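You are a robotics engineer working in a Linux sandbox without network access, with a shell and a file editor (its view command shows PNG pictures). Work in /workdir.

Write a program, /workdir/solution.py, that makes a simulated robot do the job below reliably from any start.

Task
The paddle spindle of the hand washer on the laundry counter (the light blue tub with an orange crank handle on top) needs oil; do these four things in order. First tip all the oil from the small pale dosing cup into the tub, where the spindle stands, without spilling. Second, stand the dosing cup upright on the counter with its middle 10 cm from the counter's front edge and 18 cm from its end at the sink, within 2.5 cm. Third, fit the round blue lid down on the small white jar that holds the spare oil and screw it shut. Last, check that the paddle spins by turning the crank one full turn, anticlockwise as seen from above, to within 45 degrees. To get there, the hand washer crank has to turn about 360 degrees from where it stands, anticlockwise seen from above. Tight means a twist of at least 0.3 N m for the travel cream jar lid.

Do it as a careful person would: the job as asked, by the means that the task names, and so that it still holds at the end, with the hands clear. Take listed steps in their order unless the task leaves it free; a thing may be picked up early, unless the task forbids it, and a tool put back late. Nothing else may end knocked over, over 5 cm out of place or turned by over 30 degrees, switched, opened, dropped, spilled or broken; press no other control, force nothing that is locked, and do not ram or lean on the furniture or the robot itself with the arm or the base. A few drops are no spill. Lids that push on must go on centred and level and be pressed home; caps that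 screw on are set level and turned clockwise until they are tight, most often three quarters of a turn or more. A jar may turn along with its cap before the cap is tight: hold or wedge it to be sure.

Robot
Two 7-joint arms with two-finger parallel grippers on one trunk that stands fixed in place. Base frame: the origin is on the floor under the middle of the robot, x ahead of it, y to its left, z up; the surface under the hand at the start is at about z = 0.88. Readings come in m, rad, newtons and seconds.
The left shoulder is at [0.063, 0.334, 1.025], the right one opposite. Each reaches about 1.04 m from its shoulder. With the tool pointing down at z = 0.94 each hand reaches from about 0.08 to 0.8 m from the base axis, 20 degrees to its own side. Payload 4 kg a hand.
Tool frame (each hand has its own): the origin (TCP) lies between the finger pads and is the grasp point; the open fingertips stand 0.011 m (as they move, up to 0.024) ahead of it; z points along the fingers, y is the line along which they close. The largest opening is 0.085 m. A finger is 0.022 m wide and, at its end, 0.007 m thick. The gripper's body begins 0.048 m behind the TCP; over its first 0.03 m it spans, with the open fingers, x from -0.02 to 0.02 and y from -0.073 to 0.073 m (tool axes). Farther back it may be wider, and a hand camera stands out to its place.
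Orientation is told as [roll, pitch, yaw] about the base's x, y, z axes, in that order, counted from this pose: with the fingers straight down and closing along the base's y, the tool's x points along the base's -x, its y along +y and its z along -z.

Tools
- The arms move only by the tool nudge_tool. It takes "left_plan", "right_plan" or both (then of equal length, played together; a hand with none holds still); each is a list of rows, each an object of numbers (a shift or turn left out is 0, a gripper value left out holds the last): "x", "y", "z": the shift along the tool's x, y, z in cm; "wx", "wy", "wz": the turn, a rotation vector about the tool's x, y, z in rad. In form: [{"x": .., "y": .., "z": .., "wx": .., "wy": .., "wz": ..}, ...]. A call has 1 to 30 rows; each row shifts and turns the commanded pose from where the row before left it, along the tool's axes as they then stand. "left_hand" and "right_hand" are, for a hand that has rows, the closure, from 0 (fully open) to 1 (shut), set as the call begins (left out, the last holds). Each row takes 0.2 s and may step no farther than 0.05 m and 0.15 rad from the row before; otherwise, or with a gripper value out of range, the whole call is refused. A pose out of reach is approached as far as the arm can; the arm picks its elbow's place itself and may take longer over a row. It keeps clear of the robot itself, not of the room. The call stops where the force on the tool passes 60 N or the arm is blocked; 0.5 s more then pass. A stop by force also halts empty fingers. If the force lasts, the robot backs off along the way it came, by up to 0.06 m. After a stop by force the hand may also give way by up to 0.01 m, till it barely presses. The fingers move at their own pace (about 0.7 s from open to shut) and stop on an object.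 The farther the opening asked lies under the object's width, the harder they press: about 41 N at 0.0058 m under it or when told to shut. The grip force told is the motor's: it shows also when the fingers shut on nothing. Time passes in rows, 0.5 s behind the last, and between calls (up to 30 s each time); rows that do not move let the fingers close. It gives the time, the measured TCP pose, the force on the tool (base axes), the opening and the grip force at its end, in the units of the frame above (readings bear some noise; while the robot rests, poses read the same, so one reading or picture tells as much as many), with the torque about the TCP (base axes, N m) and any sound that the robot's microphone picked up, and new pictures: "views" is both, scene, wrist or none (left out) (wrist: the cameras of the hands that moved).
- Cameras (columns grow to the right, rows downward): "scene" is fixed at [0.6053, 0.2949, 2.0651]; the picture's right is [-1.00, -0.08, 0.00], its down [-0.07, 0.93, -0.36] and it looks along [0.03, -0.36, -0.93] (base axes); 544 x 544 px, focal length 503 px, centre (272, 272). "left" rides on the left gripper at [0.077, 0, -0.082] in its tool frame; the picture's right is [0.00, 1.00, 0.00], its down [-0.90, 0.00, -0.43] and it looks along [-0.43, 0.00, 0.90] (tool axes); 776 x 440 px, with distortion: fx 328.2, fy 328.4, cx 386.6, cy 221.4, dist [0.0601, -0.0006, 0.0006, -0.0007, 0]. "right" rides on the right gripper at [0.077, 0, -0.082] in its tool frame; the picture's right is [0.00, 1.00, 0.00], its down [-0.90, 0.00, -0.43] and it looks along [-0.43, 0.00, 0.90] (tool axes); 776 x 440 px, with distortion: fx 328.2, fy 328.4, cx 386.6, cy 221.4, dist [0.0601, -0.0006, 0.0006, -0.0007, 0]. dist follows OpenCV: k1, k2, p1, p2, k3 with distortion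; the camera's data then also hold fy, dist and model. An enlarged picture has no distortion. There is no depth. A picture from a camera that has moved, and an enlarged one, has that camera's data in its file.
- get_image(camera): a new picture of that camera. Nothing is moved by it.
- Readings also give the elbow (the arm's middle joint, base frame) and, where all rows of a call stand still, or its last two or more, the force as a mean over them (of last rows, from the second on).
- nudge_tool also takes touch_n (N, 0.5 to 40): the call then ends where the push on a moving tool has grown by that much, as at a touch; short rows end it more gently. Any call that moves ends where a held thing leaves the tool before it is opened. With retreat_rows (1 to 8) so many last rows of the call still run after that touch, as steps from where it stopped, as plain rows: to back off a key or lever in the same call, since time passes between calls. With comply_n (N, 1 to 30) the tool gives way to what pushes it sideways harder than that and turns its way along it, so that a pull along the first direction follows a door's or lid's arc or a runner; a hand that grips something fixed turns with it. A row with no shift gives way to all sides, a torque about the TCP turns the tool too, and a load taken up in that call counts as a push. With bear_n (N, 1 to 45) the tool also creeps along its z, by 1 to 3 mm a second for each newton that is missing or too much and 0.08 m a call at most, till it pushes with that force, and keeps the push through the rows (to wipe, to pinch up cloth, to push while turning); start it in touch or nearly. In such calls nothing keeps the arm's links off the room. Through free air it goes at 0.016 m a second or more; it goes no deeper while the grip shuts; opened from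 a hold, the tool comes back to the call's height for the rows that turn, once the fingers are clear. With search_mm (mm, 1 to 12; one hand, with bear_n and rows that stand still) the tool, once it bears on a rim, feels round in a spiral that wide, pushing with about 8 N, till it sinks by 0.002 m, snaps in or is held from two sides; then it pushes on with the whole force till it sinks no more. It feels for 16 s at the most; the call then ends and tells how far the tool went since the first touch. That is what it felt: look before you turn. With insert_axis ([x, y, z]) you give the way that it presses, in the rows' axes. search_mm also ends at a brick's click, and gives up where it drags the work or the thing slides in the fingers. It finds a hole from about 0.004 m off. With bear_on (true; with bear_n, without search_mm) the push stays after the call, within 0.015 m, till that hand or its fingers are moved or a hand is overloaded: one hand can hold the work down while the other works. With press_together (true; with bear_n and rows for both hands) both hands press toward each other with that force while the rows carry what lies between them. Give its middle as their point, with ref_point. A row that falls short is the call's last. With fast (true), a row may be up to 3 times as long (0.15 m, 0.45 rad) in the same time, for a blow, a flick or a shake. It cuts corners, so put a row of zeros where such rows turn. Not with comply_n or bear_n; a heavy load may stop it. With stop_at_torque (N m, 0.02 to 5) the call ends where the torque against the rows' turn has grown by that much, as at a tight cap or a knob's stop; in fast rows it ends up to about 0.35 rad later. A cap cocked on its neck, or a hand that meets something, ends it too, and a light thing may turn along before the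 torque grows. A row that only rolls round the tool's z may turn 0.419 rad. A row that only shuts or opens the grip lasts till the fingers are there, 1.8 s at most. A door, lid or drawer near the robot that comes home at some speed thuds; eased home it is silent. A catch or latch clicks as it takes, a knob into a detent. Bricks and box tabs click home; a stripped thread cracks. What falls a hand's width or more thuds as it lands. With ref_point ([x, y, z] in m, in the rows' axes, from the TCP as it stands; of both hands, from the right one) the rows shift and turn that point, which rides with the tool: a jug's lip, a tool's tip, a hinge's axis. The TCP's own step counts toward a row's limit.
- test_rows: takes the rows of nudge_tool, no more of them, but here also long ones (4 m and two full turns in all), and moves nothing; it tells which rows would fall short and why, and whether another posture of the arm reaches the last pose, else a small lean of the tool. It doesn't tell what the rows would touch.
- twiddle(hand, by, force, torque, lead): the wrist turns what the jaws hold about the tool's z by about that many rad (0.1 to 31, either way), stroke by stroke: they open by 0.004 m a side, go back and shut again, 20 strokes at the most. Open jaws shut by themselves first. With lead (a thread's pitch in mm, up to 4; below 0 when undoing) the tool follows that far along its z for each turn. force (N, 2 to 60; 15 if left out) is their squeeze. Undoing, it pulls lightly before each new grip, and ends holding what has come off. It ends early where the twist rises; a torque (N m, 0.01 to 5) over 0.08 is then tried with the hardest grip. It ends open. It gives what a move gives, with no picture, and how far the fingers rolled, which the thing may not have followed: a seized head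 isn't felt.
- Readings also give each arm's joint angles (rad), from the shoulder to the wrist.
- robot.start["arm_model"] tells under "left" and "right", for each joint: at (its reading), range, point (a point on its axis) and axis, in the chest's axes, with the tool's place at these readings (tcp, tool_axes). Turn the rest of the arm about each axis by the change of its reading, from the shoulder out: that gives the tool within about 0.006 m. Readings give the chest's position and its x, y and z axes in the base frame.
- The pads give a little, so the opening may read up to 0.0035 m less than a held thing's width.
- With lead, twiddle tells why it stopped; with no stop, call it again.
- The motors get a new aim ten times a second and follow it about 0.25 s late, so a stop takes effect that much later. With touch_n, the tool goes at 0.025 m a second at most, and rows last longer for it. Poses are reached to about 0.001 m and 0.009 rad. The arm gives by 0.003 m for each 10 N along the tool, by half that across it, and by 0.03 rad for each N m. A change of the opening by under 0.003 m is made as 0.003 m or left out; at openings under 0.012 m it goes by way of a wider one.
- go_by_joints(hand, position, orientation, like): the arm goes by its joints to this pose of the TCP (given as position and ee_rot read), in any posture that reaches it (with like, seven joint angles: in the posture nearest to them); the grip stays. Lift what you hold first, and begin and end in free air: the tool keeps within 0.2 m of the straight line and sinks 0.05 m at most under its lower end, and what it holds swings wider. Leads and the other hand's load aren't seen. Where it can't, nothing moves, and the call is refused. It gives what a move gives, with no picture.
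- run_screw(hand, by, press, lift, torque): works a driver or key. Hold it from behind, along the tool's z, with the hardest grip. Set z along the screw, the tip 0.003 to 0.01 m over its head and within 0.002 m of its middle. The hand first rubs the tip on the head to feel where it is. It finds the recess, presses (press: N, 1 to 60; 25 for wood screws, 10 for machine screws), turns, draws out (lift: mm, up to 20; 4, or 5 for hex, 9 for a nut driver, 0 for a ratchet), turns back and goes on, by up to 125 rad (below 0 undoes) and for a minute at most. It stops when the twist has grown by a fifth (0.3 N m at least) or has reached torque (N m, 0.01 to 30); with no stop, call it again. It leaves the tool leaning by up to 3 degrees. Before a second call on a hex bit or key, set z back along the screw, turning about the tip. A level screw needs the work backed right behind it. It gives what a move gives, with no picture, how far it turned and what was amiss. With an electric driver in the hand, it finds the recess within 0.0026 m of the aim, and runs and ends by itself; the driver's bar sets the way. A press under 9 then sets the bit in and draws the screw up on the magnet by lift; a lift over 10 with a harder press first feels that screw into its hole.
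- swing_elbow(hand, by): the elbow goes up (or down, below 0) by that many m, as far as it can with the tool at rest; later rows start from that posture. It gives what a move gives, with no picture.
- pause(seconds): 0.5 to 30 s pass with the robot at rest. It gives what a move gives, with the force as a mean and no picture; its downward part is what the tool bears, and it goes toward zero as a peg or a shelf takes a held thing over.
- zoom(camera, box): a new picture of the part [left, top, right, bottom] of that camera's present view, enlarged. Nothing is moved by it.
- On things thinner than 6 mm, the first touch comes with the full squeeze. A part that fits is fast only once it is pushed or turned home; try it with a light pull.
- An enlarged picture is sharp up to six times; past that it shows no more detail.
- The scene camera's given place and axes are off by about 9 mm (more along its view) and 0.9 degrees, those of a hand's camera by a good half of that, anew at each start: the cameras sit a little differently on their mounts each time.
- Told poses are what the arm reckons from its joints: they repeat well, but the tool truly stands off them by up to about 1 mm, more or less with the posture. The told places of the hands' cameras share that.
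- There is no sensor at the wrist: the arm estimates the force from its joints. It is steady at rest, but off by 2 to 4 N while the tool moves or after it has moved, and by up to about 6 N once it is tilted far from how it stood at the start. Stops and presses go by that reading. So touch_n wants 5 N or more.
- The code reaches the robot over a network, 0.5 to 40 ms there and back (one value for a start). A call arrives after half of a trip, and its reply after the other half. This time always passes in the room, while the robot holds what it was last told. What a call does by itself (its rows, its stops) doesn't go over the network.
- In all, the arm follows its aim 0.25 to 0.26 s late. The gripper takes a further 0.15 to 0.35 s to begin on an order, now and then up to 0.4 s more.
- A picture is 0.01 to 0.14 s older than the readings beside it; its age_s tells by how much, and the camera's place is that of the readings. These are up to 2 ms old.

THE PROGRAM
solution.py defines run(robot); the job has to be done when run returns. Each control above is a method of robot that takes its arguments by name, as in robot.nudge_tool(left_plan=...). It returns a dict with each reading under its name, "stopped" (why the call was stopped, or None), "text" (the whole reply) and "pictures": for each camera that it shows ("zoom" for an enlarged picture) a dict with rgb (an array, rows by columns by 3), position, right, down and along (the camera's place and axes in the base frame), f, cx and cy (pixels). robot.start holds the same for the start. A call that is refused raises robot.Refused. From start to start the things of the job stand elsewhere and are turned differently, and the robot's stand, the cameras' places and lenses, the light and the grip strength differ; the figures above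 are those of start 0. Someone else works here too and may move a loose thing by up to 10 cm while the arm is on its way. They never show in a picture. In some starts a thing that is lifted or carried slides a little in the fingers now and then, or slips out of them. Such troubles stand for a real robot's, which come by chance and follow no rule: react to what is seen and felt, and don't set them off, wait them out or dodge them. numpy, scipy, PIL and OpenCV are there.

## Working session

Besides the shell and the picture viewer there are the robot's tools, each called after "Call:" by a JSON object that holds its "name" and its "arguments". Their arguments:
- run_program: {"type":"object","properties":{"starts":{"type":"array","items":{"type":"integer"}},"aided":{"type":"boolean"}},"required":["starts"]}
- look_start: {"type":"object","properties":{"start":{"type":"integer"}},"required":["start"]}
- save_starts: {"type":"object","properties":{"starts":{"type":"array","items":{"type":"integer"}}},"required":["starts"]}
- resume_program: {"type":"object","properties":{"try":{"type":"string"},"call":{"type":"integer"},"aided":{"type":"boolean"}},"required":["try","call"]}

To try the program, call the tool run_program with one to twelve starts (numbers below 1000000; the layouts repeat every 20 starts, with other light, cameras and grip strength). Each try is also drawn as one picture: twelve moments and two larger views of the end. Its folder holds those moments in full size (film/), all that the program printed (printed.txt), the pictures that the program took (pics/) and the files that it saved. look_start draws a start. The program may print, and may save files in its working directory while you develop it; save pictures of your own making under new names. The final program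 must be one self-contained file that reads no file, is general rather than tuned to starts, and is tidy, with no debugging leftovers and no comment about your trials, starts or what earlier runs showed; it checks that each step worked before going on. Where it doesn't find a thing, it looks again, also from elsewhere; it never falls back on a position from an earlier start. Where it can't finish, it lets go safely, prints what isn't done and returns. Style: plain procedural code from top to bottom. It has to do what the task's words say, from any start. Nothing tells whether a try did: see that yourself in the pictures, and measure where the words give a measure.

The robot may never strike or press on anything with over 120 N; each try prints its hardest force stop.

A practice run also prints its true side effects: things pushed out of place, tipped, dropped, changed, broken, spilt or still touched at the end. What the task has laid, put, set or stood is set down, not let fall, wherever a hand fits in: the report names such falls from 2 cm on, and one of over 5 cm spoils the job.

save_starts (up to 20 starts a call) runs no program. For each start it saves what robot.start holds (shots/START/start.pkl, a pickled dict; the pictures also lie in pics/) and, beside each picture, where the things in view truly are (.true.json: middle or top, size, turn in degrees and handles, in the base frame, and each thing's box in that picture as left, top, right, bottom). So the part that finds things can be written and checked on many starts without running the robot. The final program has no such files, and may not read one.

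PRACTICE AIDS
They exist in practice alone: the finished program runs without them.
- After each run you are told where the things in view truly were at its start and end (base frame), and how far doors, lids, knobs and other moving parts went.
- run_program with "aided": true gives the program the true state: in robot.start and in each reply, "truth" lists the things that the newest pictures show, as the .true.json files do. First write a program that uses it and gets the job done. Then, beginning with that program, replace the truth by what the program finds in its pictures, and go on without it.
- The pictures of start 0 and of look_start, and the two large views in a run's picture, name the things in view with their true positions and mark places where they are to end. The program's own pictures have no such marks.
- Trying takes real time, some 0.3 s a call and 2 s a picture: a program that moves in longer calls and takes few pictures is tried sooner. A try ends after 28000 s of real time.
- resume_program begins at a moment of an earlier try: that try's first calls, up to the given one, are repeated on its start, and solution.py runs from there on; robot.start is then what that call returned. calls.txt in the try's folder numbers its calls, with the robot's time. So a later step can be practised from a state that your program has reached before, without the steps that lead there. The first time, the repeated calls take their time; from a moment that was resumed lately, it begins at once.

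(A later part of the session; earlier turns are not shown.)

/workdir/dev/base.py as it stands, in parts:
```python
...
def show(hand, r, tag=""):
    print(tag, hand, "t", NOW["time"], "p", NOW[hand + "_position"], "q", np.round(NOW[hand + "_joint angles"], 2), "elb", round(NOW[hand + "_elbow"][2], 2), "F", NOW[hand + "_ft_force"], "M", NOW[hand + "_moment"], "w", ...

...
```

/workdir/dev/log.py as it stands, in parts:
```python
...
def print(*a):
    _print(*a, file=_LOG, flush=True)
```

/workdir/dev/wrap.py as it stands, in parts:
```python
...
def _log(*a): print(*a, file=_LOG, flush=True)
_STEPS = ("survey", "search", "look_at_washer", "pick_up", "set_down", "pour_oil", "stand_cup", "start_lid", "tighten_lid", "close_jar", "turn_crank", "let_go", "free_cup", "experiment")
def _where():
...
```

Call:
{"name": "run_program", "arguments": {"starts": [31,33,36,38,39,26], "aided": true}}

```text
start 31: the program crashed; ended at 30 s after 14 calls; force stops 0; side effects: none; picture: runs/022_start31/film.png
truly, at the start (base frame, m): dosing cup middle [0.354, 0.142, 0.908], turned 63.0 degrees; hand washer middle [0.666, -0.234, 0.98], turned -178.0 degrees; laundry counter top [0.428, 0.38, 0.88], turned -90.0 degrees; travel cream jar middle [0.328, 0.29, 0.903], turned 89.0 degrees; hand washer crank middle [0.665, -0.207, 1.028], turned to -0.0 degrees (shut 0.0, open 360.0); blue sock middle [0.428, 0.085, 0.883], its own corners [[0.478, 0.161, 0.883], [0.419, 0.184, 0.883], [0.35, 0.018, 0.883], [0.406, -0.029, 0.883]], 100% lying open; scouring sponge middle [0.4, -0.32, 0.896]; travel cream jar lid middle [0.58, 0.06, 0.886], turned 90.0 degrees; red sock middle [0.536, 0.304, 0.883], its own corners [[0.557, 0.392, 0.883], [0.494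, 0.394, 0.883], [0.486, 0.214, 0.883], [0.555, 0.189, 0.883]], 100% lying open
truly, at the end (base frame, m): dosing cup middle [0.354, 0.142, 0.908], turned 63.0 degrees; hand washer middle [0.666, -0.234, 0.98], turned -178.0 degrees; laundry counter top [0.428, 0.38, 0.88], turned -90.0 degrees; travel cream jar middle [0.328, 0.29, 0.903], turned 89.0 degrees; hand washer crank middle [0.665, -0.207, 1.028], turned to -0.0 degrees (shut 0.0, open 360.0); travel cream jar lid middle [0.58, 0.06, 0.886], turned 90.0 degrees; laundry soap bar middle [0.66, 0.17, 0.893], turned 90.0 degrees; mould remover spray middle [0.83, 0.0, 1.015], turned -180.0 degrees; tap spout middle [0.754, -0.7, 1.13], turned to 0.0 degrees (shut 0.0, open 60.0); scrubbing brush middle [0.78, 0.167, 0.922], turned 95.0 degrees; blue sock middle [0.428, 0.085, 0.883], its own corners [[0.478, 0.161, 0.883], [0.419, 0.184, 0.883], [0.35, 0.018, 0.883], [0.406, -0.029, 0.883]], 100% lying open; scouring sponge middle [0.4, -0.32, 0.896]; red sock middle [0.536, 0.304, 0.883], its own corners [[0.557, 0.392, 0.883], [0.494, 0.394, 0.883], [0.486, 0.214, 0.883], [0.555, 0.189, 0.883]], 100% lying open
truly, parts that move: hand washer crank turns from 0 (shut) to 360 (open) degrees: -0 at the start, -0 to -0 on the way, -0 at the end; tap spout turns from 0 (shut) to 60 (open) degrees: 0 at the start, 0 to 0 on the way, 0 at the end
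Traceback (most recent call last):
  File "solution.py", line 870, in run
    (experiment if "experiment" in globals() else _run)(robot)
    ~~~~~~~~~~~~~~~~~~~~~~~~~~~~~~~~~~~~~~~~~~~~~~~~~~~^^^^^^^
  File "solution.py", line 806, in run
    steps[0][1](robot)
    ~~~~~~~~~~~^^^^^^^
  File "solution.py", line 620, in pour_oil
    pick_up(robot, "cup")
    ~~~~~~~^^^^^^^^^^^^^^
  File "solution.py", line 583, in pick_up
    heading, lean = free_grip("left", at(PLACE[kind], height), leans, roll, 0.33, obstacles(kind))
                    ~~~~~~~~~^^^^^^^^^^^^^^^^^^^^^^^^^^^^^^^^^^^^^^^^^^^^^^^^^^^^^^^^^^^^^^^^^^^^^
  File "solution.py", line 852, in g
    t0 = _time.time(); r = f(*a, **k); _log("  >", name, fmt(a, r), f"{_time.time() - t0:.1f}s"); return r
                                                         ~~~^^^^^^
  File "solution.py", line 860, in <lambda>
    _spy("free_grip", lambda a, r: f"{r[0]:.0f} off {r[0] - bearing(SHOULDER[a[0]], a[1]):.0f} lean {r[1]} clear {clearance(HAND, a[1], aim(*r, a[3]), a[4]):.3f}")
                                                                                                                  ~~~~~~~~~^^^^^^^^^^^^^^^^^^^^^^^^^^^^^^^^^
  File "solution.py", line 130, in clearance
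    beside = np.linalg.norm(centres[:, None, :2] - posts[:, :2], axis=2) - posts[:, 2]
                                                   ~~~~~^^^^^^^
TypeError: 'float' object is not subscriptable

start 33: the program crashed; ended at 30 s after 14 calls; force stops 0; side effects: none; picture: runs/022_start33/film.png
truly, at the start (base frame, m): dosing cup middle [0.399, -0.04, 0.908], turned -20.0 degrees; hand washer middle [0.682, -0.169, 0.98], turned -7.0 degrees; laundry counter top [0.378, 0.43, 0.88], turned -90.0 degrees; travel cream jar middle [0.304, 0.367, 0.903], turned 26.0 degrees; hand washer crank middle [0.679, -0.195, 1.028], turned to -0.0 degrees (shut 0.0, open 360.0); blue sock middle [0.378, 0.135, 0.883], its own corners [[0.427, 0.211, 0.883], [0.369, 0.234, 0.883], [0.3, 0.068, 0.883], [0.356, 0.021, 0.883]], 100% lying open; scouring sponge middle [0.35, -0.27, 0.896]; travel cream jar lid middle [0.53, 0.11, 0.886], turned 90.0 degrees
truly, at the end (base frame, m): dosing cup middle [0.399, -0.04, 0.908], turned -20.0 degrees; hand washer middle [0.682, -0.169, 0.98], turned -7.0 degrees; laundry counter top [0.378, 0.43, 0.88], turned -90.0 degrees; travel cream jar middle [0.304, 0.367, 0.903], turned 26.0 degrees; hand washer crank middle [0.679, -0.195, 1.028], turned to -0.0 degrees (shut 0.0, open 360.0); tap spout middle [0.704, -0.65, 1.13], turned to 0.0 degrees (shut 0.0, open 60.0); mould remover spray middle [0.78, 0.05, 1.015], turned -180.0 degrees; travel cream jar lid middle [0.53, 0.11, 0.886], turned 90.0 degrees; laundry soap bar middle [0.61, 0.22, 0.893], turned 90.0 degrees; scrubbing brush middle [0.73, 0.217, 0.922], turned 95.0 degrees; blue sock middle [0.378, 0.135, 0.883], its own corners [[0.427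, 0.211, 0.883], [0.369, 0.234, 0.883], [0.3, 0.068, 0.883], [0.356, 0.021, 0.883]], 100% lying open; scouring sponge middle [0.35, -0.27, 0.896]; red sock middle [0.486, 0.354, 0.883], its own corners [[0.507, 0.442, 0.883], [0.444, 0.444, 0.883], [0.436, 0.265, 0.883], [0.505, 0.239, 0.883]], 100% lying open
truly, parts that move: hand washer crank turns from 0 (shut) to 360 (open) degrees: -0 at the start, -0 to -0 on the way, -0 at the end; tap spout turns from 0 (shut) to 60 (open) degrees: 0 at the start, 0 to 0 on the way, 0 at the end
Traceback (most recent call last):
  File "solution.py", line 870, in run
    (experiment if "experiment" in globals() else _run)(robot)
    ~~~~~~~~~~~~~~~~~~~~~~~~~~~~~~~~~~~~~~~~~~~~~~~~~~~^^^^^^^
  File "solution.py", line 806, in run
    steps[0][1](robot)
    ~~~~~~~~~~~^^^^^^^
  File "solution.py", line 620, in pour_oil
    pick_up(robot, "cup")
    ~~~~~~~^^^^^^^^^^^^^^
  File "solution.py", line 583, in pick_up
    heading, lean = free_grip("left", at(PLACE[kind], height), leans, roll, 0.33, obstacles(kind))
                    ~~~~~~~~~^^^^^^^^^^^^^^^^^^^^^^^^^^^^^^^^^^^^^^^^^^^^^^^^^^^^^^^^^^^^^^^^^^^^^
  File "solution.py", line 852, in g
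    t0 = _time.time(); r = f(*a, **k); _log("  >", name, fmt(a, r), f"{_time.time() - t0:.1f}s"); return r
                                                         ~~~^^^^^^
  File "solution.py", line 860, in <lambda>
    _spy("free_grip", lambda a, r: f"{r[0]:.0f} off {r[0] - bearing(SHOULDER[a[0]], a[1]):.0f} lean {r[1]} clear {clearance(HAND, a[1], aim(*r, a[3]), a[4]):.3f}")
                                                                                                                  ~~~~~~~~~^^^^^^^^^^^^^^^^^^^^^^^^^^^^^^^^^
  File "solution.py", line 130, in clearance
    beside = np.linalg.norm(centres[:, None, :2] - posts[:, :2], axis=2) - posts[:, 2]
                                                   ~~~~~^^^^^^^
TypeError: 'float' object is not subscriptable

start 36: the program crashed; ended at 30 s after 14 calls; force stops 0; side effects: none; picture: runs/022_start36/film.png
truly, at the start (base frame, m): dosing cup middle [0.261, -0.15, 0.908], turned -37.0 degrees; hand washer middle [0.577, -0.286, 0.98], turned 71.0 degrees; laundry counter top [0.378, 0.33, 0.88], turned -90.0 degrees; travel cream jar middle [0.346, 0.315, 0.903], turned 21.0 degrees; hand washer crank middle [0.602, -0.295, 1.028], turned to -0.0 degrees (shut 0.0, open 360.0); blue sock middle [0.378, 0.035, 0.883], its own corners [[0.427, 0.111, 0.883], [0.369, 0.134, 0.883], [0.3, -0.032, 0.883], [0.356, -0.079, 0.883]], 100% lying open; scouring sponge middle [0.35, -0.37, 0.896]; travel cream jar lid middle [0.53, 0.01, 0.886], turned 90.0 degrees; red sock middle [0.486, 0.254, 0.883], its own corners [[0.507, 0.342, 0.883], [0.444, 0.344, 0.883], [0.436, 0.165, 0.883], [0.505, 0.139, 0.883]], 100% lying open; laundry soap bar middle [0.61, 0.12, 0.893], turned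 90.0 degrees
truly, at the end (base frame, m): dosing cup middle [0.261, -0.15, 0.908], turned -37.0 degrees; hand washer middle [0.577, -0.286, 0.98], turned 71.0 degrees; laundry counter top [0.378, 0.33, 0.88], turned -90.0 degrees; travel cream jar middle [0.346, 0.315, 0.903], turned 21.0 degrees; hand washer crank middle [0.602, -0.295, 1.028], turned to -0.0 degrees (shut 0.0, open 360.0); laundry soap bar middle [0.61, 0.12, 0.893], turned 90.0 degrees; scrubbing brush middle [0.73, 0.117, 0.922], turned 95.0 degrees; mould remover spray middle [0.78, -0.05, 1.015], turned -180.0 degrees; travel cream jar lid middle [0.53, 0.01, 0.886], turned 90.0 degrees; tap spout middle [0.704, -0.75, 1.13], turned to 0.0 degrees (shut 0.0, open 60.0); scouring sponge middle [0.35, -0.37, 0.896]; red sock middle [0.486, 0.254, 0.883], its own corners [[0.507, 0.342, 0.883], [0.444, 0.344, 0.883], [0.436, 0.165, 0.883], [0.505, 0.139, 0.883]], 100% lying open; blue sock middle [0.378, 0.035, 0.883], its own corners [[0.427, 0.111, 0.883], [0.369, 0.134, 0.883], [0.3, -0.032, 0.883], [0.356, -0.079, 0.883]], 100% lying open
truly, parts that move: hand washer crank turns from 0 (shut) to 360 (open) degrees: -0 at the start, -0 to -0 on the way, -0 at the end; mould remover spray trigger turns from 0 (shut) to 20 (open) degrees: -0 at the start, -0 to -0 on the way, -0 at the end; tap spout turns from 0 (shut) to 60 (open) degrees: 0 at the start, 0 to 0 on the way, 0 at the end
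Traceback (most recent call last):
  File "solution.py", line 870, in run
    (experiment if "experiment" in globals() else _run)(robot)
    ~~~~~~~~~~~~~~~~~~~~~~~~~~~~~~~~~~~~~~~~~~~~~~~~~~~^^^^^^^
  File "solution.py", line 806, in run
    steps[0][1](robot)
    ~~~~~~~~~~~^^^^^^^
  File "solution.py", line 620, in pour_oil
    pick_up(robot, "cup")
    ~~~~~~~^^^^^^^^^^^^^^
  File "solution.py", line 583, in pick_up
    heading, lean = free_grip("left", at(PLACE[kind], height), leans, roll, 0.33, obstacles(kind))
                    ~~~~~~~~~^^^^^^^^^^^^^^^^^^^^^^^^^^^^^^^^^^^^^^^^^^^^^^^^^^^^^^^^^^^^^^^^^^^^^
  File "solution.py", line 852, in g
    t0 = _time.time(); r = f(*a, **k); _log("  >", name, fmt(a, r), f"{_time.time() - t0:.1f}s"); return r
                                                         ~~~^^^^^^
  File "solution.py", line 860, in <lambda>
    _spy("free_grip", lambda a, r: f"{r[0]:.0f} off {r[0] - bearing(SHOULDER[a[0]], a[1]):.0f} lean {r[1]} clear {clearance(HAND, a[1], aim(*r, a[3]), a[4]):.3f}")
                                                                                                                  ~~~~~~~~~^^^^^^^^^^^^^^^^^^^^^^^^^^^^^^^^^
  File "solution.py", line 130, in clearance
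    beside = np.linalg.norm(centres[:, None, :2] - posts[:, :2], axis=2) - posts[:, 2]
                                                   ~~~~~^^^^^^^
TypeError: 'float' object is not subscriptable

start 38: the program crashed; ended at 33 s after 14 calls; force stops 0; side effects: none; picture: runs/022_start38/film.png
truly, at the start (base frame, m): dosing cup middle [0.254, 0.143, 0.908], turned 167.0 degrees; hand washer middle [0.62, -0.261, 0.98], turned -96.0 degrees; laundry counter top [0.378, 0.38, 0.88], turned -90.0 degrees; travel cream jar middle [0.363, 0.299, 0.903], turned 40.0 degrees; hand washer crank middle [0.593, -0.258, 1.028], turned to 0.0 degrees (shut 0.0, open 360.0); blue sock middle [0.378, 0.085, 0.883], its own corners [[0.428, 0.161, 0.883], [0.369, 0.184, 0.883], [0.3, 0.018, 0.883], [0.356, -0.029, 0.883]], 100% lying open; scouring sponge middle [0.35, -0.32, 0.896]; red sock middle [0.486, 0.304, 0.883], its own corners [[0.507, 0.392, 0.883], [0.444, 0.394, 0.883], [0.436, 0.214, 0.883], [0.505, 0.189, 0.883]], 100% lying open; travel cream jar lid middle [0.53, 0.06, 0.886], turned 90.0 degrees; laundry soap bar middle [0.61, 0.17, 0.893], turned 90.0 degrees
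truly, at the end (base frame, m): dosing cup middle [0.254, 0.143, 0.908], turned 167.0 degrees; hand washer middle [0.62, -0.261, 0.98], turned -96.0 degrees; laundry counter top [0.378, 0.38, 0.88], turned -90.0 degrees; travel cream jar middle [0.363, 0.299, 0.903], turned 40.0 degrees; hand washer crank middle [0.593, -0.258, 1.028], turned to 0.0 degrees (shut 0.0, open 360.0); tap spout middle [0.704, -0.7, 1.13], turned to 0.0 degrees (shut 0.0, open 60.0); mould remover spray middle [0.78, 0.0, 1.015], turned -180.0 degrees; laundry soap bar middle [0.61, 0.17, 0.893], turned 90.0 degrees; travel cream jar lid middle [0.53, 0.06, 0.886], turned 90.0 degrees; scrubbing brush middle [0.73, 0.167, 0.922], turned 95.0 degrees; scouring sponge middle [0.35, -0.32, 0.896]; blue sock middle [0.378, 0.085, 0.883], its own corners [[0.428, 0.161, 0.883], [0.369, 0.184, 0.883], [0.3, 0.018, 0.883], [0.356, -0.029, 0.883]], 100% lying open; red sock middle [0.486, 0.304, 0.883], its own corners [[0.507, 0.392, 0.883], [0.444, 0.394, 0.883], [0.436, 0.214, 0.883], [0.505, 0.189, 0.883]], 100% lying open
truly, parts that move: hand washer crank turns from 0 (shut) to 360 (open) degrees: 0 at the start, 0 to 0 on the way, 0 at the end; mould remover spray trigger turns from 0 (shut) to 20 (open) degrees: -0 at the start, -0 to -0 on the way, -0 at the end; tap spout turns from 0 (shut) to 60 (open) degrees: 0 at the start, 0 to 0 on the way, 0 at the end
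Traceback (most recent call last):
  File "solution.py", line 870, in run
    (experiment if "experiment" in globals() else _run)(robot)
    ~~~~~~~~~~~~~~~~~~~~~~~~~~~~~~~~~~~~~~~~~~~~~~~~~~~^^^^^^^
  File "solution.py", line 806, in run
    steps[0][1](robot)
    ~~~~~~~~~~~^^^^^^^
  File "solution.py", line 620, in pour_oil
    pick_up(robot, "cup")
    ~~~~~~~^^^^^^^^^^^^^^
  File "solution.py", line 583, in pick_up
    heading, lean = free_grip("left", at(PLACE[kind], height), leans, roll, 0.33, obstacles(kind))
                    ~~~~~~~~~^^^^^^^^^^^^^^^^^^^^^^^^^^^^^^^^^^^^^^^^^^^^^^^^^^^^^^^^^^^^^^^^^^^^^
  File "solution.py", line 852, in g
    t0 = _time.time(); r = f(*a, **k); _log("  >", name, fmt(a, r), f"{_time.time() - t0:.1f}s"); return r
                                                         ~~~^^^^^^
  File "solution.py", line 860, in <lambda>
    _spy("free_grip", lambda a, r: f"{r[0]:.0f} off {r[0] - bearing(SHOULDER[a[0]], a[1]):.0f} lean {r[1]} clear {clearance(HAND, a[1], aim(*r, a[3]), a[4]):.3f}")
                                                                                                                  ~~~~~~~~~^^^^^^^^^^^^^^^^^^^^^^^^^^^^^^^^^
  File "solution.py", line 130, in clearance
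    beside = np.linalg.norm(centres[:, None, :2] - posts[:, :2], axis=2) - posts[:, 2]
                                                   ~~~~~^^^^^^^
TypeError: 'float' object is not subscriptable

start 39: the program crashed; ended at 31 s after 14 calls; force stops 0; side effects: none; picture: runs/022_start39/film.png
truly, at the start (base frame, m): dosing cup middle [0.455, 0.09, 0.908], turned 13.0 degrees; hand washer middle [0.546, -0.204, 0.98], turned 92.0 degrees; laundry counter top [0.378, 0.43, 0.88], turned -90.0 degrees; travel cream jar middle [0.266, 0.291, 0.903], turned 135.0 degrees; hand washer crank middle [0.573, -0.203, 1.028], turned to 0.0 degrees (shut 0.0, open 360.0); scouring sponge middle [0.35, -0.27, 0.896]; blue sock middle [0.378, 0.135, 0.883], its own corners [[0.427, 0.211, 0.883], [0.369, 0.234, 0.883], [0.3, 0.068, 0.883], [0.356, 0.021, 0.883]], 100% lying open; travel cream jar lid middle [0.53, 0.11, 0.886], turned 90.0 degrees; red sock middle [0.486, 0.354, 0.883], its own corners [[0.507, 0.442, 0.883], [0.444, 0.444, 0.883], [0.436, 0.265, 0.883], [0.505, 0.239, 0.883]], 100% lying open
truly, at the end (base frame, m): dosing cup middle [0.455, 0.09, 0.908], turned 13.0 degrees; hand washer middle [0.546, -0.204, 0.98], turned 92.0 degrees; laundry counter top [0.378, 0.43, 0.88], turned -90.0 degrees; travel cream jar middle [0.266, 0.291, 0.903], turned 135.0 degrees; hand washer crank middle [0.573, -0.203, 1.028], turned to 0.0 degrees (shut 0.0, open 360.0); tap spout middle [0.704, -0.65, 1.13], turned to 0.0 degrees (shut 0.0, open 60.0); mould remover spray middle [0.78, 0.05, 1.015], turned -180.0 degrees; travel cream jar lid middle [0.53, 0.11, 0.886], turned 90.0 degrees; laundry soap bar middle [0.61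, 0.22, 0.893], turned 90.0 degrees; scrubbing brush middle [0.73, 0.217, 0.922], turned 95.0 degrees; blue sock middle [0.378, 0.135, 0.883], its own corners [[0.427, 0.211, 0.883], [0.369, 0.234, 0.883], [0.3, 0.068, 0.883], [0.356, 0.021, 0.883]], 100% lying open; scouring sponge middle [0.35, -0.27, 0.896]; red sock middle [0.486, 0.354, 0.883], its own corners [[0.507, 0.442, 0.883], [0.444, 0.444, 0.883], [0.436, 0.265, 0.883], [0.505, 0.239, 0.883]], 100% lying open
truly, parts that move: hand washer crank turns from 0 (shut) to 360 (open) degrees: 0 at the start, 0 to 0 on the way, 0 at the end; tap spout turns from 0 (shut) to 60 (open) degrees: 0 at the start, 0 to 0 on the way, 0 at the end
Traceback (most recent call last):
  File "solution.py", line 870, in run
    (experiment if "experiment" in globals() else _run)(robot)
    ~~~~~~~~~~~~~~~~~~~~~~~~~~~~~~~~~~~~~~~~~~~~~~~~~~~^^^^^^^
  File "solution.py", line 806, in run
    steps[0][1](robot)
    ~~~~~~~~~~~^^^^^^^
  File "solution.py", line 620, in pour_oil
    pick_up(robot, "cup")
    ~~~~~~~^^^^^^^^^^^^^^
  File "solution.py", line 583, in pick_up
    heading, lean = free_grip("left", at(PLACE[kind], height), leans, roll, 0.33, obstacles(kind))
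                    ~~~~~~~~~^^^^^^^^^^^^^^^^^^^^^^^^^^^^^^^^^^^^^^^^^^^^^^^^^^^^^^^^^^^^^^^^^^^^^
  File "solution.py", line 852, in g
    t0 = _time.time(); r = f(*a, **k); _log("  >", name, fmt(a, r), f"{_time.time() - t0:.1f}s"); return r
                                                         ~~~^^^^^^
  File "solution.py", line 860, in <lambda>
    _spy("free_grip", lambda a, r: f"{r[0]:.0f} off {r[0] - bearing(SHOULDER[a[0]], a[1]):.0f} lean {r[1]} clear {clearance(HAND, a[1], aim(*r, a[3]), a[4]):.3f}")
                                                                                                                  ~~~~~~~~~^^^^^^^^^^^^^^^^^^^^^^^^^^^^^^^^^
  File "solution.py", line 130, in clearance
    beside = np.linalg.norm(centres[:, None, :2] - posts[:, :2], axis=2) - posts[:, 2]
                                                   ~~~~~^^^^^^^
TypeError: 'float' object is not subscriptable

start 26: the program crashed; ended at 31 s after 14 calls; force stops 0; side effects: none; picture: runs/022_start26/film.png
truly, at the start (base frame, m): dosing cup middle [0.368, -0.151, 0.908], turned -80.0 degrees; hand washer middle [0.705, -0.257, 0.98], turned -180.0 degrees; laundry counter top [0.478, 0.38, 0.88], turned -90.0 degrees; travel cream jar middle [0.353, 0.098, 0.903], turned 85.0 degrees; hand washer crank middle [0.705, -0.23, 1.028], turned to -0.0 degrees (shut 0.0, open 360.0); blue sock middle [0.478, 0.085, 0.883], its own corners [[0.528, 0.161, 0.883], [0.469, 0.184, 0.883], [0.4, 0.018, 0.883], [0.456, -0.029, 0.883]], 100% lying open; scouring sponge middle [0.45, -0.32, 0.896]
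truly, at the end (base frame, m): dosing cup middle [0.368, -0.151, 0.908], turned -80.0 degrees; hand washer middle [0.705, -0.257, 0.98], turned -180.0 degrees; laundry counter top [0.478, 0.38, 0.88], turned -90.0 degrees; travel cream jar middle [0.353, 0.098, 0.903], turned 85.0 degrees; hand washer crank middle [0.705, -0.23, 1.028], turned to -0.0 degrees (shut 0.0, open 360.0); travel cream jar lid middle [0.63, 0.06, 0.886], turned 90.0 degrees; blue sock middle [0.478, 0.085, 0.883], its own corners [[0.528, 0.161, 0.883], [0.469, 0.184, 0.883], [0.4, 0.018, 0.883], [0.456, -0.029, 0.883]], 100% lying open; laundry soap bar middle [0.71, 0.17, 0.893], turned 90.0 degrees; scouring sponge middle [0.45, -0.32, 0.896]; red sock middle [0.586, 0.304, 0.883], its own corners [[0.607, 0.392, 0.883], [0.544, 0.394, 0.883], [0.536, 0.214, 0.883], [0.605, 0.189, 0.883]], 100% lying open; mould remover spray middle [0.88, 0.0, 1.015], turned -180.0 degrees; scrubbing brush middle [0.83, 0.167, 0.922], turned 95.0 degrees; tap spout middle [0.804, -0.7, 1.13], turned to 0.0 degrees (shut 0.0, open 60.0)
truly, parts that move: hand washer crank turns from 0 (shut) to 360 (open) degrees: -0 at the start, -0 to -0 on the way, -0 at the end; tap spout turns from 0 (shut) to 60 (open) degrees: 0 at the start, 0 to 0 on the way, 0 at the end
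Traceback (most recent call last):
  File "solution.py", line 870, in run
    (experiment if "experiment" in globals() else _run)(robot)
    ~~~~~~~~~~~~~~~~~~~~~~~~~~~~~~~~~~~~~~~~~~~~~~~~~~~^^^^^^^
  File "solution.py", line 806, in run
    steps[0][1](robot)
    ~~~~~~~~~~~^^^^^^^
  File "solution.py", line 620, in pour_oil
    pick_up(robot, "cup")
    ~~~~~~~^^^^^^^^^^^^^^
  File "solution.py", line 583, in pick_up
    heading, lean = free_grip("left", at(PLACE[kind], height), leans, roll, 0.33, obstacles(kind))
                    ~~~~~~~~~^^^^^^^^^^^^^^^^^^^^^^^^^^^^^^^^^^^^^^^^^^^^^^^^^^^^^^^^^^^^^^^^^^^^^
  File "solution.py", line 852, in g
    t0 = _time.time(); r = f(*a, **k); _log("  >", name, fmt(a, r), f"{_time.time() - t0:.1f}s"); return r
                                                         ~~~^^^^^^
  File "solution.py", line 860, in <lambda>
    _spy("free_grip", lambda a, r: f"{r[0]:.0f} off {r[0] - bearing(SHOULDER[a[0]], a[1]):.0f} lean {r[1]} clear {clearance(HAND, a[1], aim(*r, a[3]), a[4]):.3f}")
                                                                                                                  ~~~~~~~~~^^^^^^^^^^^^^^^^^^^^^^^^^^^^^^^^^
  File "solution.py", line 130, in clearance
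    beside = np.linalg.norm(centres[:, None, :2] - posts[:, :2], axis=2) - posts[:, 2]
                                                   ~~~~~^^^^^^^
TypeError: 'float' object is not subscriptable
```

```bash
cd /workdir/dev; rm -rf ../runs/022_*; python - <<'E'
s=open('wrap.py').read()
s=s.replace("a[3]), a[4]):.3f}","a[3]), a[5]):.3f}")
s=s.replace('''        t0 = _time.time(); r = f(*a, **k); _log("  >", name, fmt(a, r), f"{_time.time() - t0:.1f}s"); return r''','''        t0 = _time.time(); r = f(*a, **k)
        try: _log("  >", name, fmt(a, r), f"{_time.time() - t0:.1f}s")
        except Exception as e: _log("  >", name, "spy failed", e)
        return r''')
s=s.replace('"free_cup", "experiment")','"free_cup", "straighten", "experiment")')
s=s.replace('''    (experiment if "experiment" in globals() else _run)(robot)''','''    try: (experiment if "experiment" in globals() else _run)(robot)
    except Exception:
        import traceback; t = traceback.format_exc(); _log(t); print("CRASH", t.strip().split("\\n")[-1])''')
open('wrap.py','w').write(s)
E
cat main.py wrap.py > ../solution.py
cat > show.sh <<'E'
#!/bin/bash
# show.sh RUN [regex] : compact log
grep -E "${2:-.}" /workdir/runs/$1/log.txt | sed -E 's/ M \[[^]]*\]//; s/the commanded pose is now the measured one//; s/the force on the tool changed by as much as was asked/touch/; s/ 0\.[0-9]s$//' | cut -c1-${3:-200}
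E
chmod +x show.sh
```

```text
(no output)
```

Call:
{"name": "run_program", "arguments": {"starts": [38], "aided": true}}

```text
start 38: the program ran to its end; ended at 256 s after 110 calls; force stops 0; side effects: none; picture: runs/023_start38/film.png
truly, at the start (base frame, m): dosing cup middle [0.254, 0.143, 0.908], turned 167.0 degrees; hand washer middle [0.62, -0.261, 0.98], turned -96.0 degrees; laundry counter top [0.378, 0.38, 0.88], turned -90.0 degrees; travel cream jar middle [0.363, 0.299, 0.903], turned 40.0 degrees; hand washer crank middle [0.593, -0.258, 1.028], turned to 0.0 degrees (shut 0.0, open 360.0); blue sock middle [0.378, 0.085, 0.883], its own corners [[0.428, 0.161, 0.883], [0.369, 0.184, 0.883], [0.3, 0.018, 0.883], [0.356, -0.029, 0.883]], 100% lying open; scouring sponge middle [0.35, -0.32, 0.896]; red sock middle [0.486, 0.304, 0.883], its own corners [[0.507, 0.392, 0.883], [0.444, 0.394, 0.883], [0.436, 0.214, 0.883], [0.505, 0.189, 0.883]], 100% lying open; travel cream jar lid middle [0.53, 0.06, 0.886], turned 90.0 degrees; laundry soap bar middle [0.61, 0.17, 0.893], turned 90.0 degrees
truly, at the end (base frame, m): dosing cup middle [0.328, -0.187, 0.908], turned -163.0 degrees; hand washer middle [0.618, -0.261, 0.98], turned -94.0 degrees; laundry counter top [0.378, 0.38, 0.88], turned -90.0 degrees; travel cream jar middle [0.366, 0.299, 0.903], turned 34.0 degrees; hand washer crank middle [0.591, -0.257, 1.028], turned to 356.6 degrees (shut 0.0, open 360.0); travel cream jar lid middle [0.366, 0.299, 0.924], turned -161.0 degrees; canvas shoe middle [0.65, 0.48, 0.943], turned 98.0 degrees; red sock middle [0.486, 0.304, 0.883], its own corners [[0.507, 0.392, 0.883], [0.444, 0.394, 0.883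], [0.436, 0.214, 0.883], [0.505, 0.189, 0.883]], 100% lying open; green flannel middle [0.387, 0.553, 0.883], its own corners [[0.525, 0.411, 0.886], [0.531, 0.67, 0.888], [0.267, 0.684, 0.883], [0.259, 0.424, 0.883]], 100% lying open; laundry soap bar middle [0.61, 0.17, 0.893], turned 90.0 degrees; scrubbing brush middle [0.73, 0.167, 0.922], turned 95.0 degrees; scouring sponge middle [0.35, -0.32, 0.896]
truly, parts that move: hand washer crank turns from 0 (shut) to 360 (open) degrees: 0 at the start, -1.9 to 356.6 on the way, 356.6 at the end; mould remover spray trigger turns from 0 (shut) to 20 (open) degrees: -0 at the start, -0 to -0 on the way, -0 at the end; tap spout turns from 0 (shut) to 60 (open) degrees: 0 at the start, 0 to 0 on the way, 0 at the end; hot tap turns from 0 (shut) to 85 (open) degrees: 0 at the start, 0 to 0 on the way, 0 at the end
Done: pour the oil into the tub.
Done: stand the cup at its place.
Done: screw the lid on the jar.
Done: turn the crank once.
```

View /workdir/runs/023_start38/film.png

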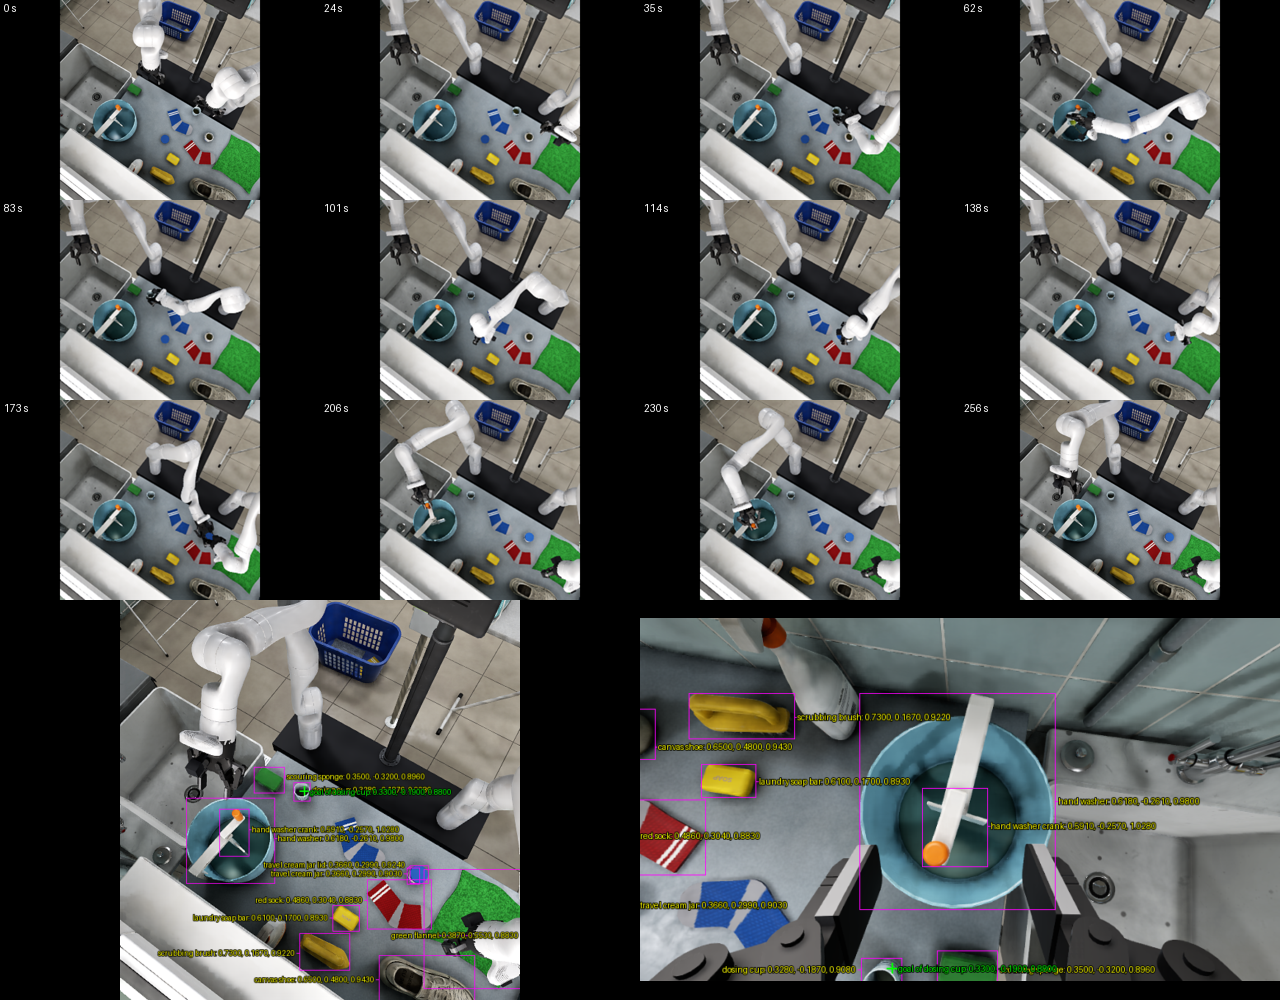

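Call:
{"name": "run_program", "arguments": {"starts": [31,33,36,39,26], "aided": true}}

```text
start 31: the program ran to its end; ended at 259 s after 110 calls; force stops 0; side effects: none; picture: runs/024_start31/film.png
truly, at the start (base frame, m): dosing cup middle [0.354, 0.142, 0.908], turned 63.0 degrees; hand washer middle [0.666, -0.234, 0.98], turned -178.0 degrees; laundry counter top [0.428, 0.38, 0.88], turned -90.0 degrees; travel cream jar middle [0.328, 0.29, 0.903], turned 89.0 degrees; hand washer crank middle [0.665, -0.207, 1.028], turned to -0.0 degrees (shut 0.0, open 360.0); blue sock middle [0.428, 0.085, 0.883], its own corners [[0.478, 0.161, 0.883], [0.419, 0.184, 0.883], [0.35, 0.018, 0.883], [0.406, -0.029, 0.883]], 100% lying open; scouring sponge middle [0.4, -0.32, 0.896]; travel cream jar lid middle [0.58, 0.06, 0.886], turned 90.0 degrees; red sock middle [0.536, 0.304, 0.883], its own corners [[0.557, 0.392, 0.883], [0.494, 0.394, 0.883], [0.486, 0.214, 0.883], [0.555, 0.189, 0.883]], 100% lying open
truly, at the end (base frame, m): dosing cup middle [0.38, -0.189, 0.908], turned -58.0 degrees; hand washer middle [0.665, -0.234, 0.98], turned -176.0 degrees; laundry counter top [0.428, 0.38, 0.88], turned -90.0 degrees; travel cream jar middle [0.33, 0.29, 0.903], turned 86.0 degrees; hand washer crank middle [0.663, -0.208, 1.028], turned to 361.8 degrees (shut 0.0, open 360.0); red sock middle [0.536, 0.304, 0.883], its own corners [[0.557, 0.392, 0.883], [0.494, 0.394, 0.883], [0.486, 0.214, 0.883], [0.555, 0.189, 0.883]], 100% lying open; green flannel middle [0.437, 0.553, 0.883], its own corners [[0.575, 0.411, 0.886], [0.581, 0.67, 0.888], [0.317, 0.684, 0.883], [0.309, 0.424, 0.883]], 100% lying open; travel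 cream jar lid middle [0.33, 0.29, 0.924], turned -165.0 degrees; canvas shoe middle [0.7, 0.48, 0.943], turned 98.0 degrees; laundry soap bar middle [0.66, 0.17, 0.893], turned 90.0 degrees; mould remover spray trigger middle [0.867, 0.0, 1.105], turned to -0.0 degrees (shut 0.0, open 20.0); blue sock middle [0.428, 0.085, 0.883], its own corners [[0.478, 0.161, 0.883], [0.419, 0.184, 0.883], [0.35, 0.018, 0.883], [0.406, -0.029, 0.883]], 100% lying open
truly, parts that move: hand washer crank turns from 0 (shut) to 360 (open) degrees: -0 at the start, -0.1 to 362.1 on the way, 361.8 at the end; tap spout turns from 0 (shut) to 60 (open) degrees: 0 at the start, 0 to 0 on the way, 0 at the end; mould remover spray trigger turns from 0 (shut) to 20 (open) degrees: -0 at the start, -0 to -0 on the way, -0 at the end; top middle laundry counter drawer slides from 0 (shut) to 380 (open) mm: 0 at the start, 0 to 0 on the way, 0 at the end; hot tap turns from 0 (shut) to 85 (open) degrees: 0 at the start, 0 to 0 on the way, 0 at the end
Done: pour the oil into the tub.
Done: stand the cup at its place.
Done: screw the lid on the jar.
Done: turn the crank once.

start 33: the program ran to its end; ended at 258 s after 110 calls; force stops 0; side effects: none; picture: runs/024_start33/film.png
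truly, at the start (base frame, m): dosing cup middle [0.399, -0.04, 0.908], turned -20.0 degrees; hand washer middle [0.682, -0.169, 0.98], turned -7.0 degrees; laundry counter top [0.378, 0.43, 0.88], turned -90.0 degrees; travel cream jar middle [0.304, 0.367, 0.903], turned 26.0 degrees; hand washer crank middle [0.679, -0.195, 1.028], turned to -0.0 degrees (shut 0.0, open 360.0); blue sock middle [0.378, 0.135, 0.883], its own corners [[0.427, 0.211, 0.883], [0.369, 0.234, 0.883], [0.3, 0.068, 0.883], [0.356, 0.021, 0.883]], 100% lying open; scouring sponge middle [0.35, -0.27, 0.896]; travel cream jar lid middle [0.53, 0.11, 0.886], turned 90.0 degrees
truly, at the end (base frame, m): dosing cup middle [0.329, -0.138, 0.908], turned -28.0 degrees; hand washer middle [0.681, -0.168, 0.98], turned -7.0 degrees; laundry counter top [0.378, 0.43, 0.88], turned -90.0 degrees; travel cream jar middle [0.306, 0.367, 0.903], turned 20.0 degrees; hand washer crank middle [0.679, -0.194, 1.028], turned to 361.6 degrees (shut 0.0, open 360.0); red sock middle [0.486, 0.354, 0.883], its own corners [[0.507, 0.442, 0.883], [0.444, 0.444, 0.883], [0.436, 0.265, 0.883], [0.505, 0.239, 0.883]], 100% lying open; travel cream jar lid middle [0.306, 0.367, 0.924], turned -153.0 degrees; canvas shoe middle [0.65, 0.53, 0.943], turned 98.0 degrees; laundry soap bar middle [0.61, 0.22, 0.893], turned 90.0 degrees; green flannel middle [0.387, 0.603, 0.883], its own corners [[0.524, 0.461, 0.886], [0.531, 0.721, 0.888], [0.267, 0.735, 0.883], [0.259, 0.475, 0.883]], 100% lying open; mould remover spray trigger middle [0.817, 0.05, 1.105], turned to -0.0 degrees (shut 0.0, open 20.0); scrubbing brush middle [0.73, 0.217, 0.922], turned 95.0 degrees; blue sock middle [0.378, 0.135, 0.883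], its own corners [[0.427, 0.211, 0.883], [0.369, 0.234, 0.883], [0.3, 0.068, 0.883], [0.356, 0.021, 0.883]], 100% lying open; mould remover spray middle [0.78, 0.05, 1.015], turned -180.0 degrees
truly, parts that move: hand washer crank turns from 0 (shut) to 360 (open) degrees: -0 at the start, -0 to 361.7 on the way, 361.6 at the end; tap spout turns from 0 (shut) to 60 (open) degrees: 0 at the start, 0 to 0 on the way, 0 at the end; mould remover spray trigger turns from 0 (shut) to 20 (open) degrees: -0 at the start, -0 to -0 on the way, -0 at the end; top middle laundry counter drawer slides from 0 (shut) to 380 (open) mm: 0 at the start, 0 to 0 on the way, 0 at the end; hot tap turns from 0 (shut) to 85 (open) degrees: 0 at the start, 0 to 0 on the way, 0 at the end
Done: pour the oil into the tub.
Done: stand the cup at its place.
Done: screw the lid on the jar.
Done: turn the crank once.

start 36: the program ran to its end; ended at 266 s after 115 calls; force stops 0; side effects: none; picture: runs/024_start36/film.png
truly, at the start (base frame, m): dosing cup middle [0.261, -0.15, 0.908], turned -37.0 degrees; hand washer middle [0.577, -0.286, 0.98], turned 71.0 degrees; laundry counter top [0.378, 0.33, 0.88], turned -90.0 degrees; travel cream jar middle [0.346, 0.315, 0.903], turned 21.0 degrees; hand washer crank middle [0.602, -0.295, 1.028], turned to -0.0 degrees (shut 0.0, open 360.0); blue sock middle [0.378, 0.035, 0.883], its own corners [[0.427, 0.111, 0.883], [0.369, 0.134, 0.883], [0.3, -0.032, 0.883], [0.356, -0.079, 0.883]], 100% lying open; scouring sponge middle [0.35, -0.37, 0.896]; travel cream jar lid middle [0.53, 0.01, 0.886], turned 90.0 degrees; red sock middle [0.486, 0.254, 0.883], its own corners [[0.507, 0.342, 0.883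], [0.444, 0.344, 0.883], [0.436, 0.165, 0.883], [0.505, 0.139, 0.883]], 100% lying open; laundry soap bar middle [0.61, 0.12, 0.893], turned 90.0 degrees
truly, at the end (base frame, m): dosing cup middle [0.329, -0.239, 0.908], turned -35.0 degrees; hand washer middle [0.576, -0.286, 0.98], turned 72.0 degrees; laundry counter top [0.378, 0.33, 0.88], turned -90.0 degrees; travel cream jar middle [0.348, 0.314, 0.903], turned -3.0 degrees; hand washer crank middle [0.602, -0.295, 1.028], turned to 358.8 degrees (shut 0.0, open 360.0); canvas shoe middle [0.65, 0.43, 0.943], turned 98.0 degrees; travel cream jar lid middle [0.348, 0.314, 0.924], turned -172.0 degrees; green flannel middle [0.387, 0.503, 0.883], its own corners [[0.524, 0.361, 0.886], [0.531, 0.621, 0.888], [0.267, 0.635, 0.883], [0.259, 0.375, 0.883]], 100% lying open; red sock middle [0.486, 0.254, 0.883], its own corners [[0.507, 0.342, 0.883], [0.444, 0.344, 0.883], [0.436, 0.165, 0.883], [0.505, 0.139, 0.883]], 100% lying open; laundry soap bar middle [0.61, 0.12, 0.893], turned 90.0 degrees; scouring sponge middle [0.35, -0.37, 0.896]
truly, parts that move: hand washer crank turns from 0 (shut) to 360 (open) degrees: -0 at the start, -1.4 to 358.9 on the way, 358.8 at the end; mould remover spray trigger turns from 0 (shut) to 20 (open) degrees: -0 at the start, -0 to -0 on the way, -0 at the end; tap spout turns from 0 (shut) to 60 (open) degrees: 0 at the start, 0 to 0 on the way, 0 at the end; hot tap turns from 0 (shut) to 85 (open) degrees: 0 at the start, 0 to 0 on the way, 0 at the end
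Done: pour the oil into the tub.
Done: stand the cup at its place.
Done: screw the lid on the jar.
Done: turn the crank once.

start 39: the program ran to its end; ended at 265 s after 111 calls; force stops 0; side effects: none; picture: runs/024_start39/film.png
truly, at the start (base frame, m): dosing cup middle [0.455, 0.09, 0.908], turned 13.0 degrees; hand washer middle [0.546, -0.204, 0.98], turned 92.0 degrees; laundry counter top [0.378, 0.43, 0.88], turned -90.0 degrees; travel cream jar middle [0.266, 0.291, 0.903], turned 135.0 degrees; hand washer crank middle [0.573, -0.203, 1.028], turned to 0.0 degrees (shut 0.0, open 360.0); scouring sponge middle [0.35, -0.27, 0.896]; blue sock middle [0.378, 0.135, 0.883], its own corners [[0.427, 0.211, 0.883], [0.369, 0.234, 0.883], [0.3, 0.068, 0.883], [0.356, 0.021, 0.883]], 100% lying open; travel cream jar lid middle [0.53, 0.11, 0.886], turned 90.0 degrees; red sock middle [0.486, 0.354, 0.883], its own corners [[0.507, 0.442, 0.883], [0.444, 0.444, 0.883], [0.436, 0.265, 0.883], [0.505, 0.239, 0.883]], 100% lying open
truly, at the end (base frame, m): dosing cup middle [0.33, -0.138, 0.908], turned -91.0 degrees; hand washer middle [0.547, -0.2, 0.98], turned 94.0 degrees; laundry counter top [0.378, 0.43, 0.88], turned -90.0 degrees; travel cream jar middle [0.268, 0.29, 0.903], turned 129.0 degrees; hand washer crank middle [0.574, -0.2, 1.028], turned to 355.4 degrees (shut 0.0, open 360.0); red sock middle [0.486, 0.354, 0.883], its own corners [[0.507, 0.442, 0.883], [0.444, 0.444, 0.883], [0.436, 0.265, 0.883], [0.505, 0.239, 0.883]], 100% lying open; canvas shoe middle [0.65, 0.53, 0.943], turned 98.0 degrees; laundry soap bar middle [0.61, 0.22, 0.893], turned 90.0 degrees; green flannel middle [0.387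, 0.603, 0.883], its own corners [[0.524, 0.461, 0.886], [0.531, 0.721, 0.888], [0.267, 0.735, 0.883], [0.259, 0.475, 0.883]], 100% lying open; travel cream jar lid middle [0.268, 0.29, 0.924], turned -172.0 degrees; scrubbing brush middle [0.73, 0.217, 0.922], turned 95.0 degrees; blue sock middle [0.378, 0.135, 0.883], its own corners [[0.427, 0.211, 0.883], [0.369, 0.234, 0.883], [0.3, 0.068, 0.883], [0.356, 0.021, 0.883]], 100% lying open; scouring sponge middle [0.35, -0.27, 0.896]
truly, parts that move: hand washer crank turns from 0 (shut) to 360 (open) degrees: 0 at the start, -0.5 to 355.5 on the way, 355.4 at the end; tap spout turns from 0 (shut) to 60 (open) degrees: 0 at the start, 0 to 0 on the way, 0 at the end; top middle laundry counter drawer slides from 0 (shut) to 380 (open) mm: 0 at the start, 0 to 0 on the way, 0 at the end
Done: pour the oil into the tub.
Done: stand the cup at its place.
Done: screw the lid on the jar.
Done: turn the crank once.

start 26: the program ran to its end; ended at 263 s after 110 calls; force stops 0; side effects: none; picture: runs/024_start26/film.png
truly, at the start (base frame, m): dosing cup middle [0.368, -0.151, 0.908], turned -80.0 degrees; hand washer middle [0.705, -0.257, 0.98], turned -180.0 degrees; laundry counter top [0.478, 0.38, 0.88], turned -90.0 degrees; travel cream jar middle [0.353, 0.098, 0.903], turned 85.0 degrees; hand washer crank middle [0.705, -0.23, 1.028], turned to -0.0 degrees (shut 0.0, open 360.0); blue sock middle [0.478, 0.085, 0.883], its own corners [[0.528, 0.161, 0.883], [0.469, 0.184, 0.883], [0.4, 0.018, 0.883], [0.456, -0.029, 0.883]], 100% lying open; scouring sponge middle [0.45, -0.32, 0.896]
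truly, at the end (base frame, m): dosing cup middle [0.429, -0.192, 0.908], turned -73.0 degrees; hand washer middle [0.708, -0.257, 0.98], turned -180.0 degrees; laundry counter top [0.478, 0.38, 0.88], turned -90.0 degrees; travel cream jar middle [0.354, 0.095, 0.903], turned 76.0 degrees; hand washer crank middle [0.708, -0.231, 1.028], turned to 360.7 degrees (shut 0.0, open 360.0); green flannel middle [0.487, 0.553, 0.883], its own corners [[0.625, 0.411, 0.886], [0.631, 0.67, 0.888], [0.367, 0.684, 0.883], [0.359, 0.424, 0.883]], 100% lying open; red sock middle [0.586, 0.304, 0.883], its own corners [[0.607, 0.392, 0.883], [0.544, 0.394, 0.883], [0.536, 0.214, 0.883], [0.605, 0.189, 0.883]], 100% lying open; canvas shoe middle [0.75, 0.48, 0.943], turned 98.0 degrees; laundry soap bar middle [0.71, 0.17, 0.893], turned 90.0 degrees; travel cream jar lid middle [0.354, 0.095, 0.924], turned 158.0 degrees; blue sock middle [0.478, 0.085, 0.883], its own corners [[0.528, 0.161, 0.883], [0.469, 0.184, 0.883], [0.4, 0.018, 0.883], [0.456, -0.029, 0.883]], 100% lying open; scouring sponge middle [0.45, -0.32, 0.896]
truly, parts that move: hand washer crank turns from 0 (shut) to 360 (open) degrees: -0 at the start, -0 to 360.7 on the way, 360.7 at the end; right laundry counter door turns from 0 (shut) to 100 (open) degrees: 0 at the start, 0 to 0 on the way, 0 at the end; tap spout turns from 0 (shut) to 60 (open) degrees: 0 at the start, 0 to 0 on the way, 0 at the end; mould remover spray trigger turns from 0 (shut) to 20 (open) degrees: -0 at the start, -0 to -0 on the way, -0 at the end; hot tap turns from 0 (shut) to 85 (open) degrees: 0 at the start, 0 to 0 on the way, 0 at the end
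Done: pour the oil into the tub.
Done: stand the cup at its place.
Done: screw the lid on the jar.
Done: turn the crank once.
```

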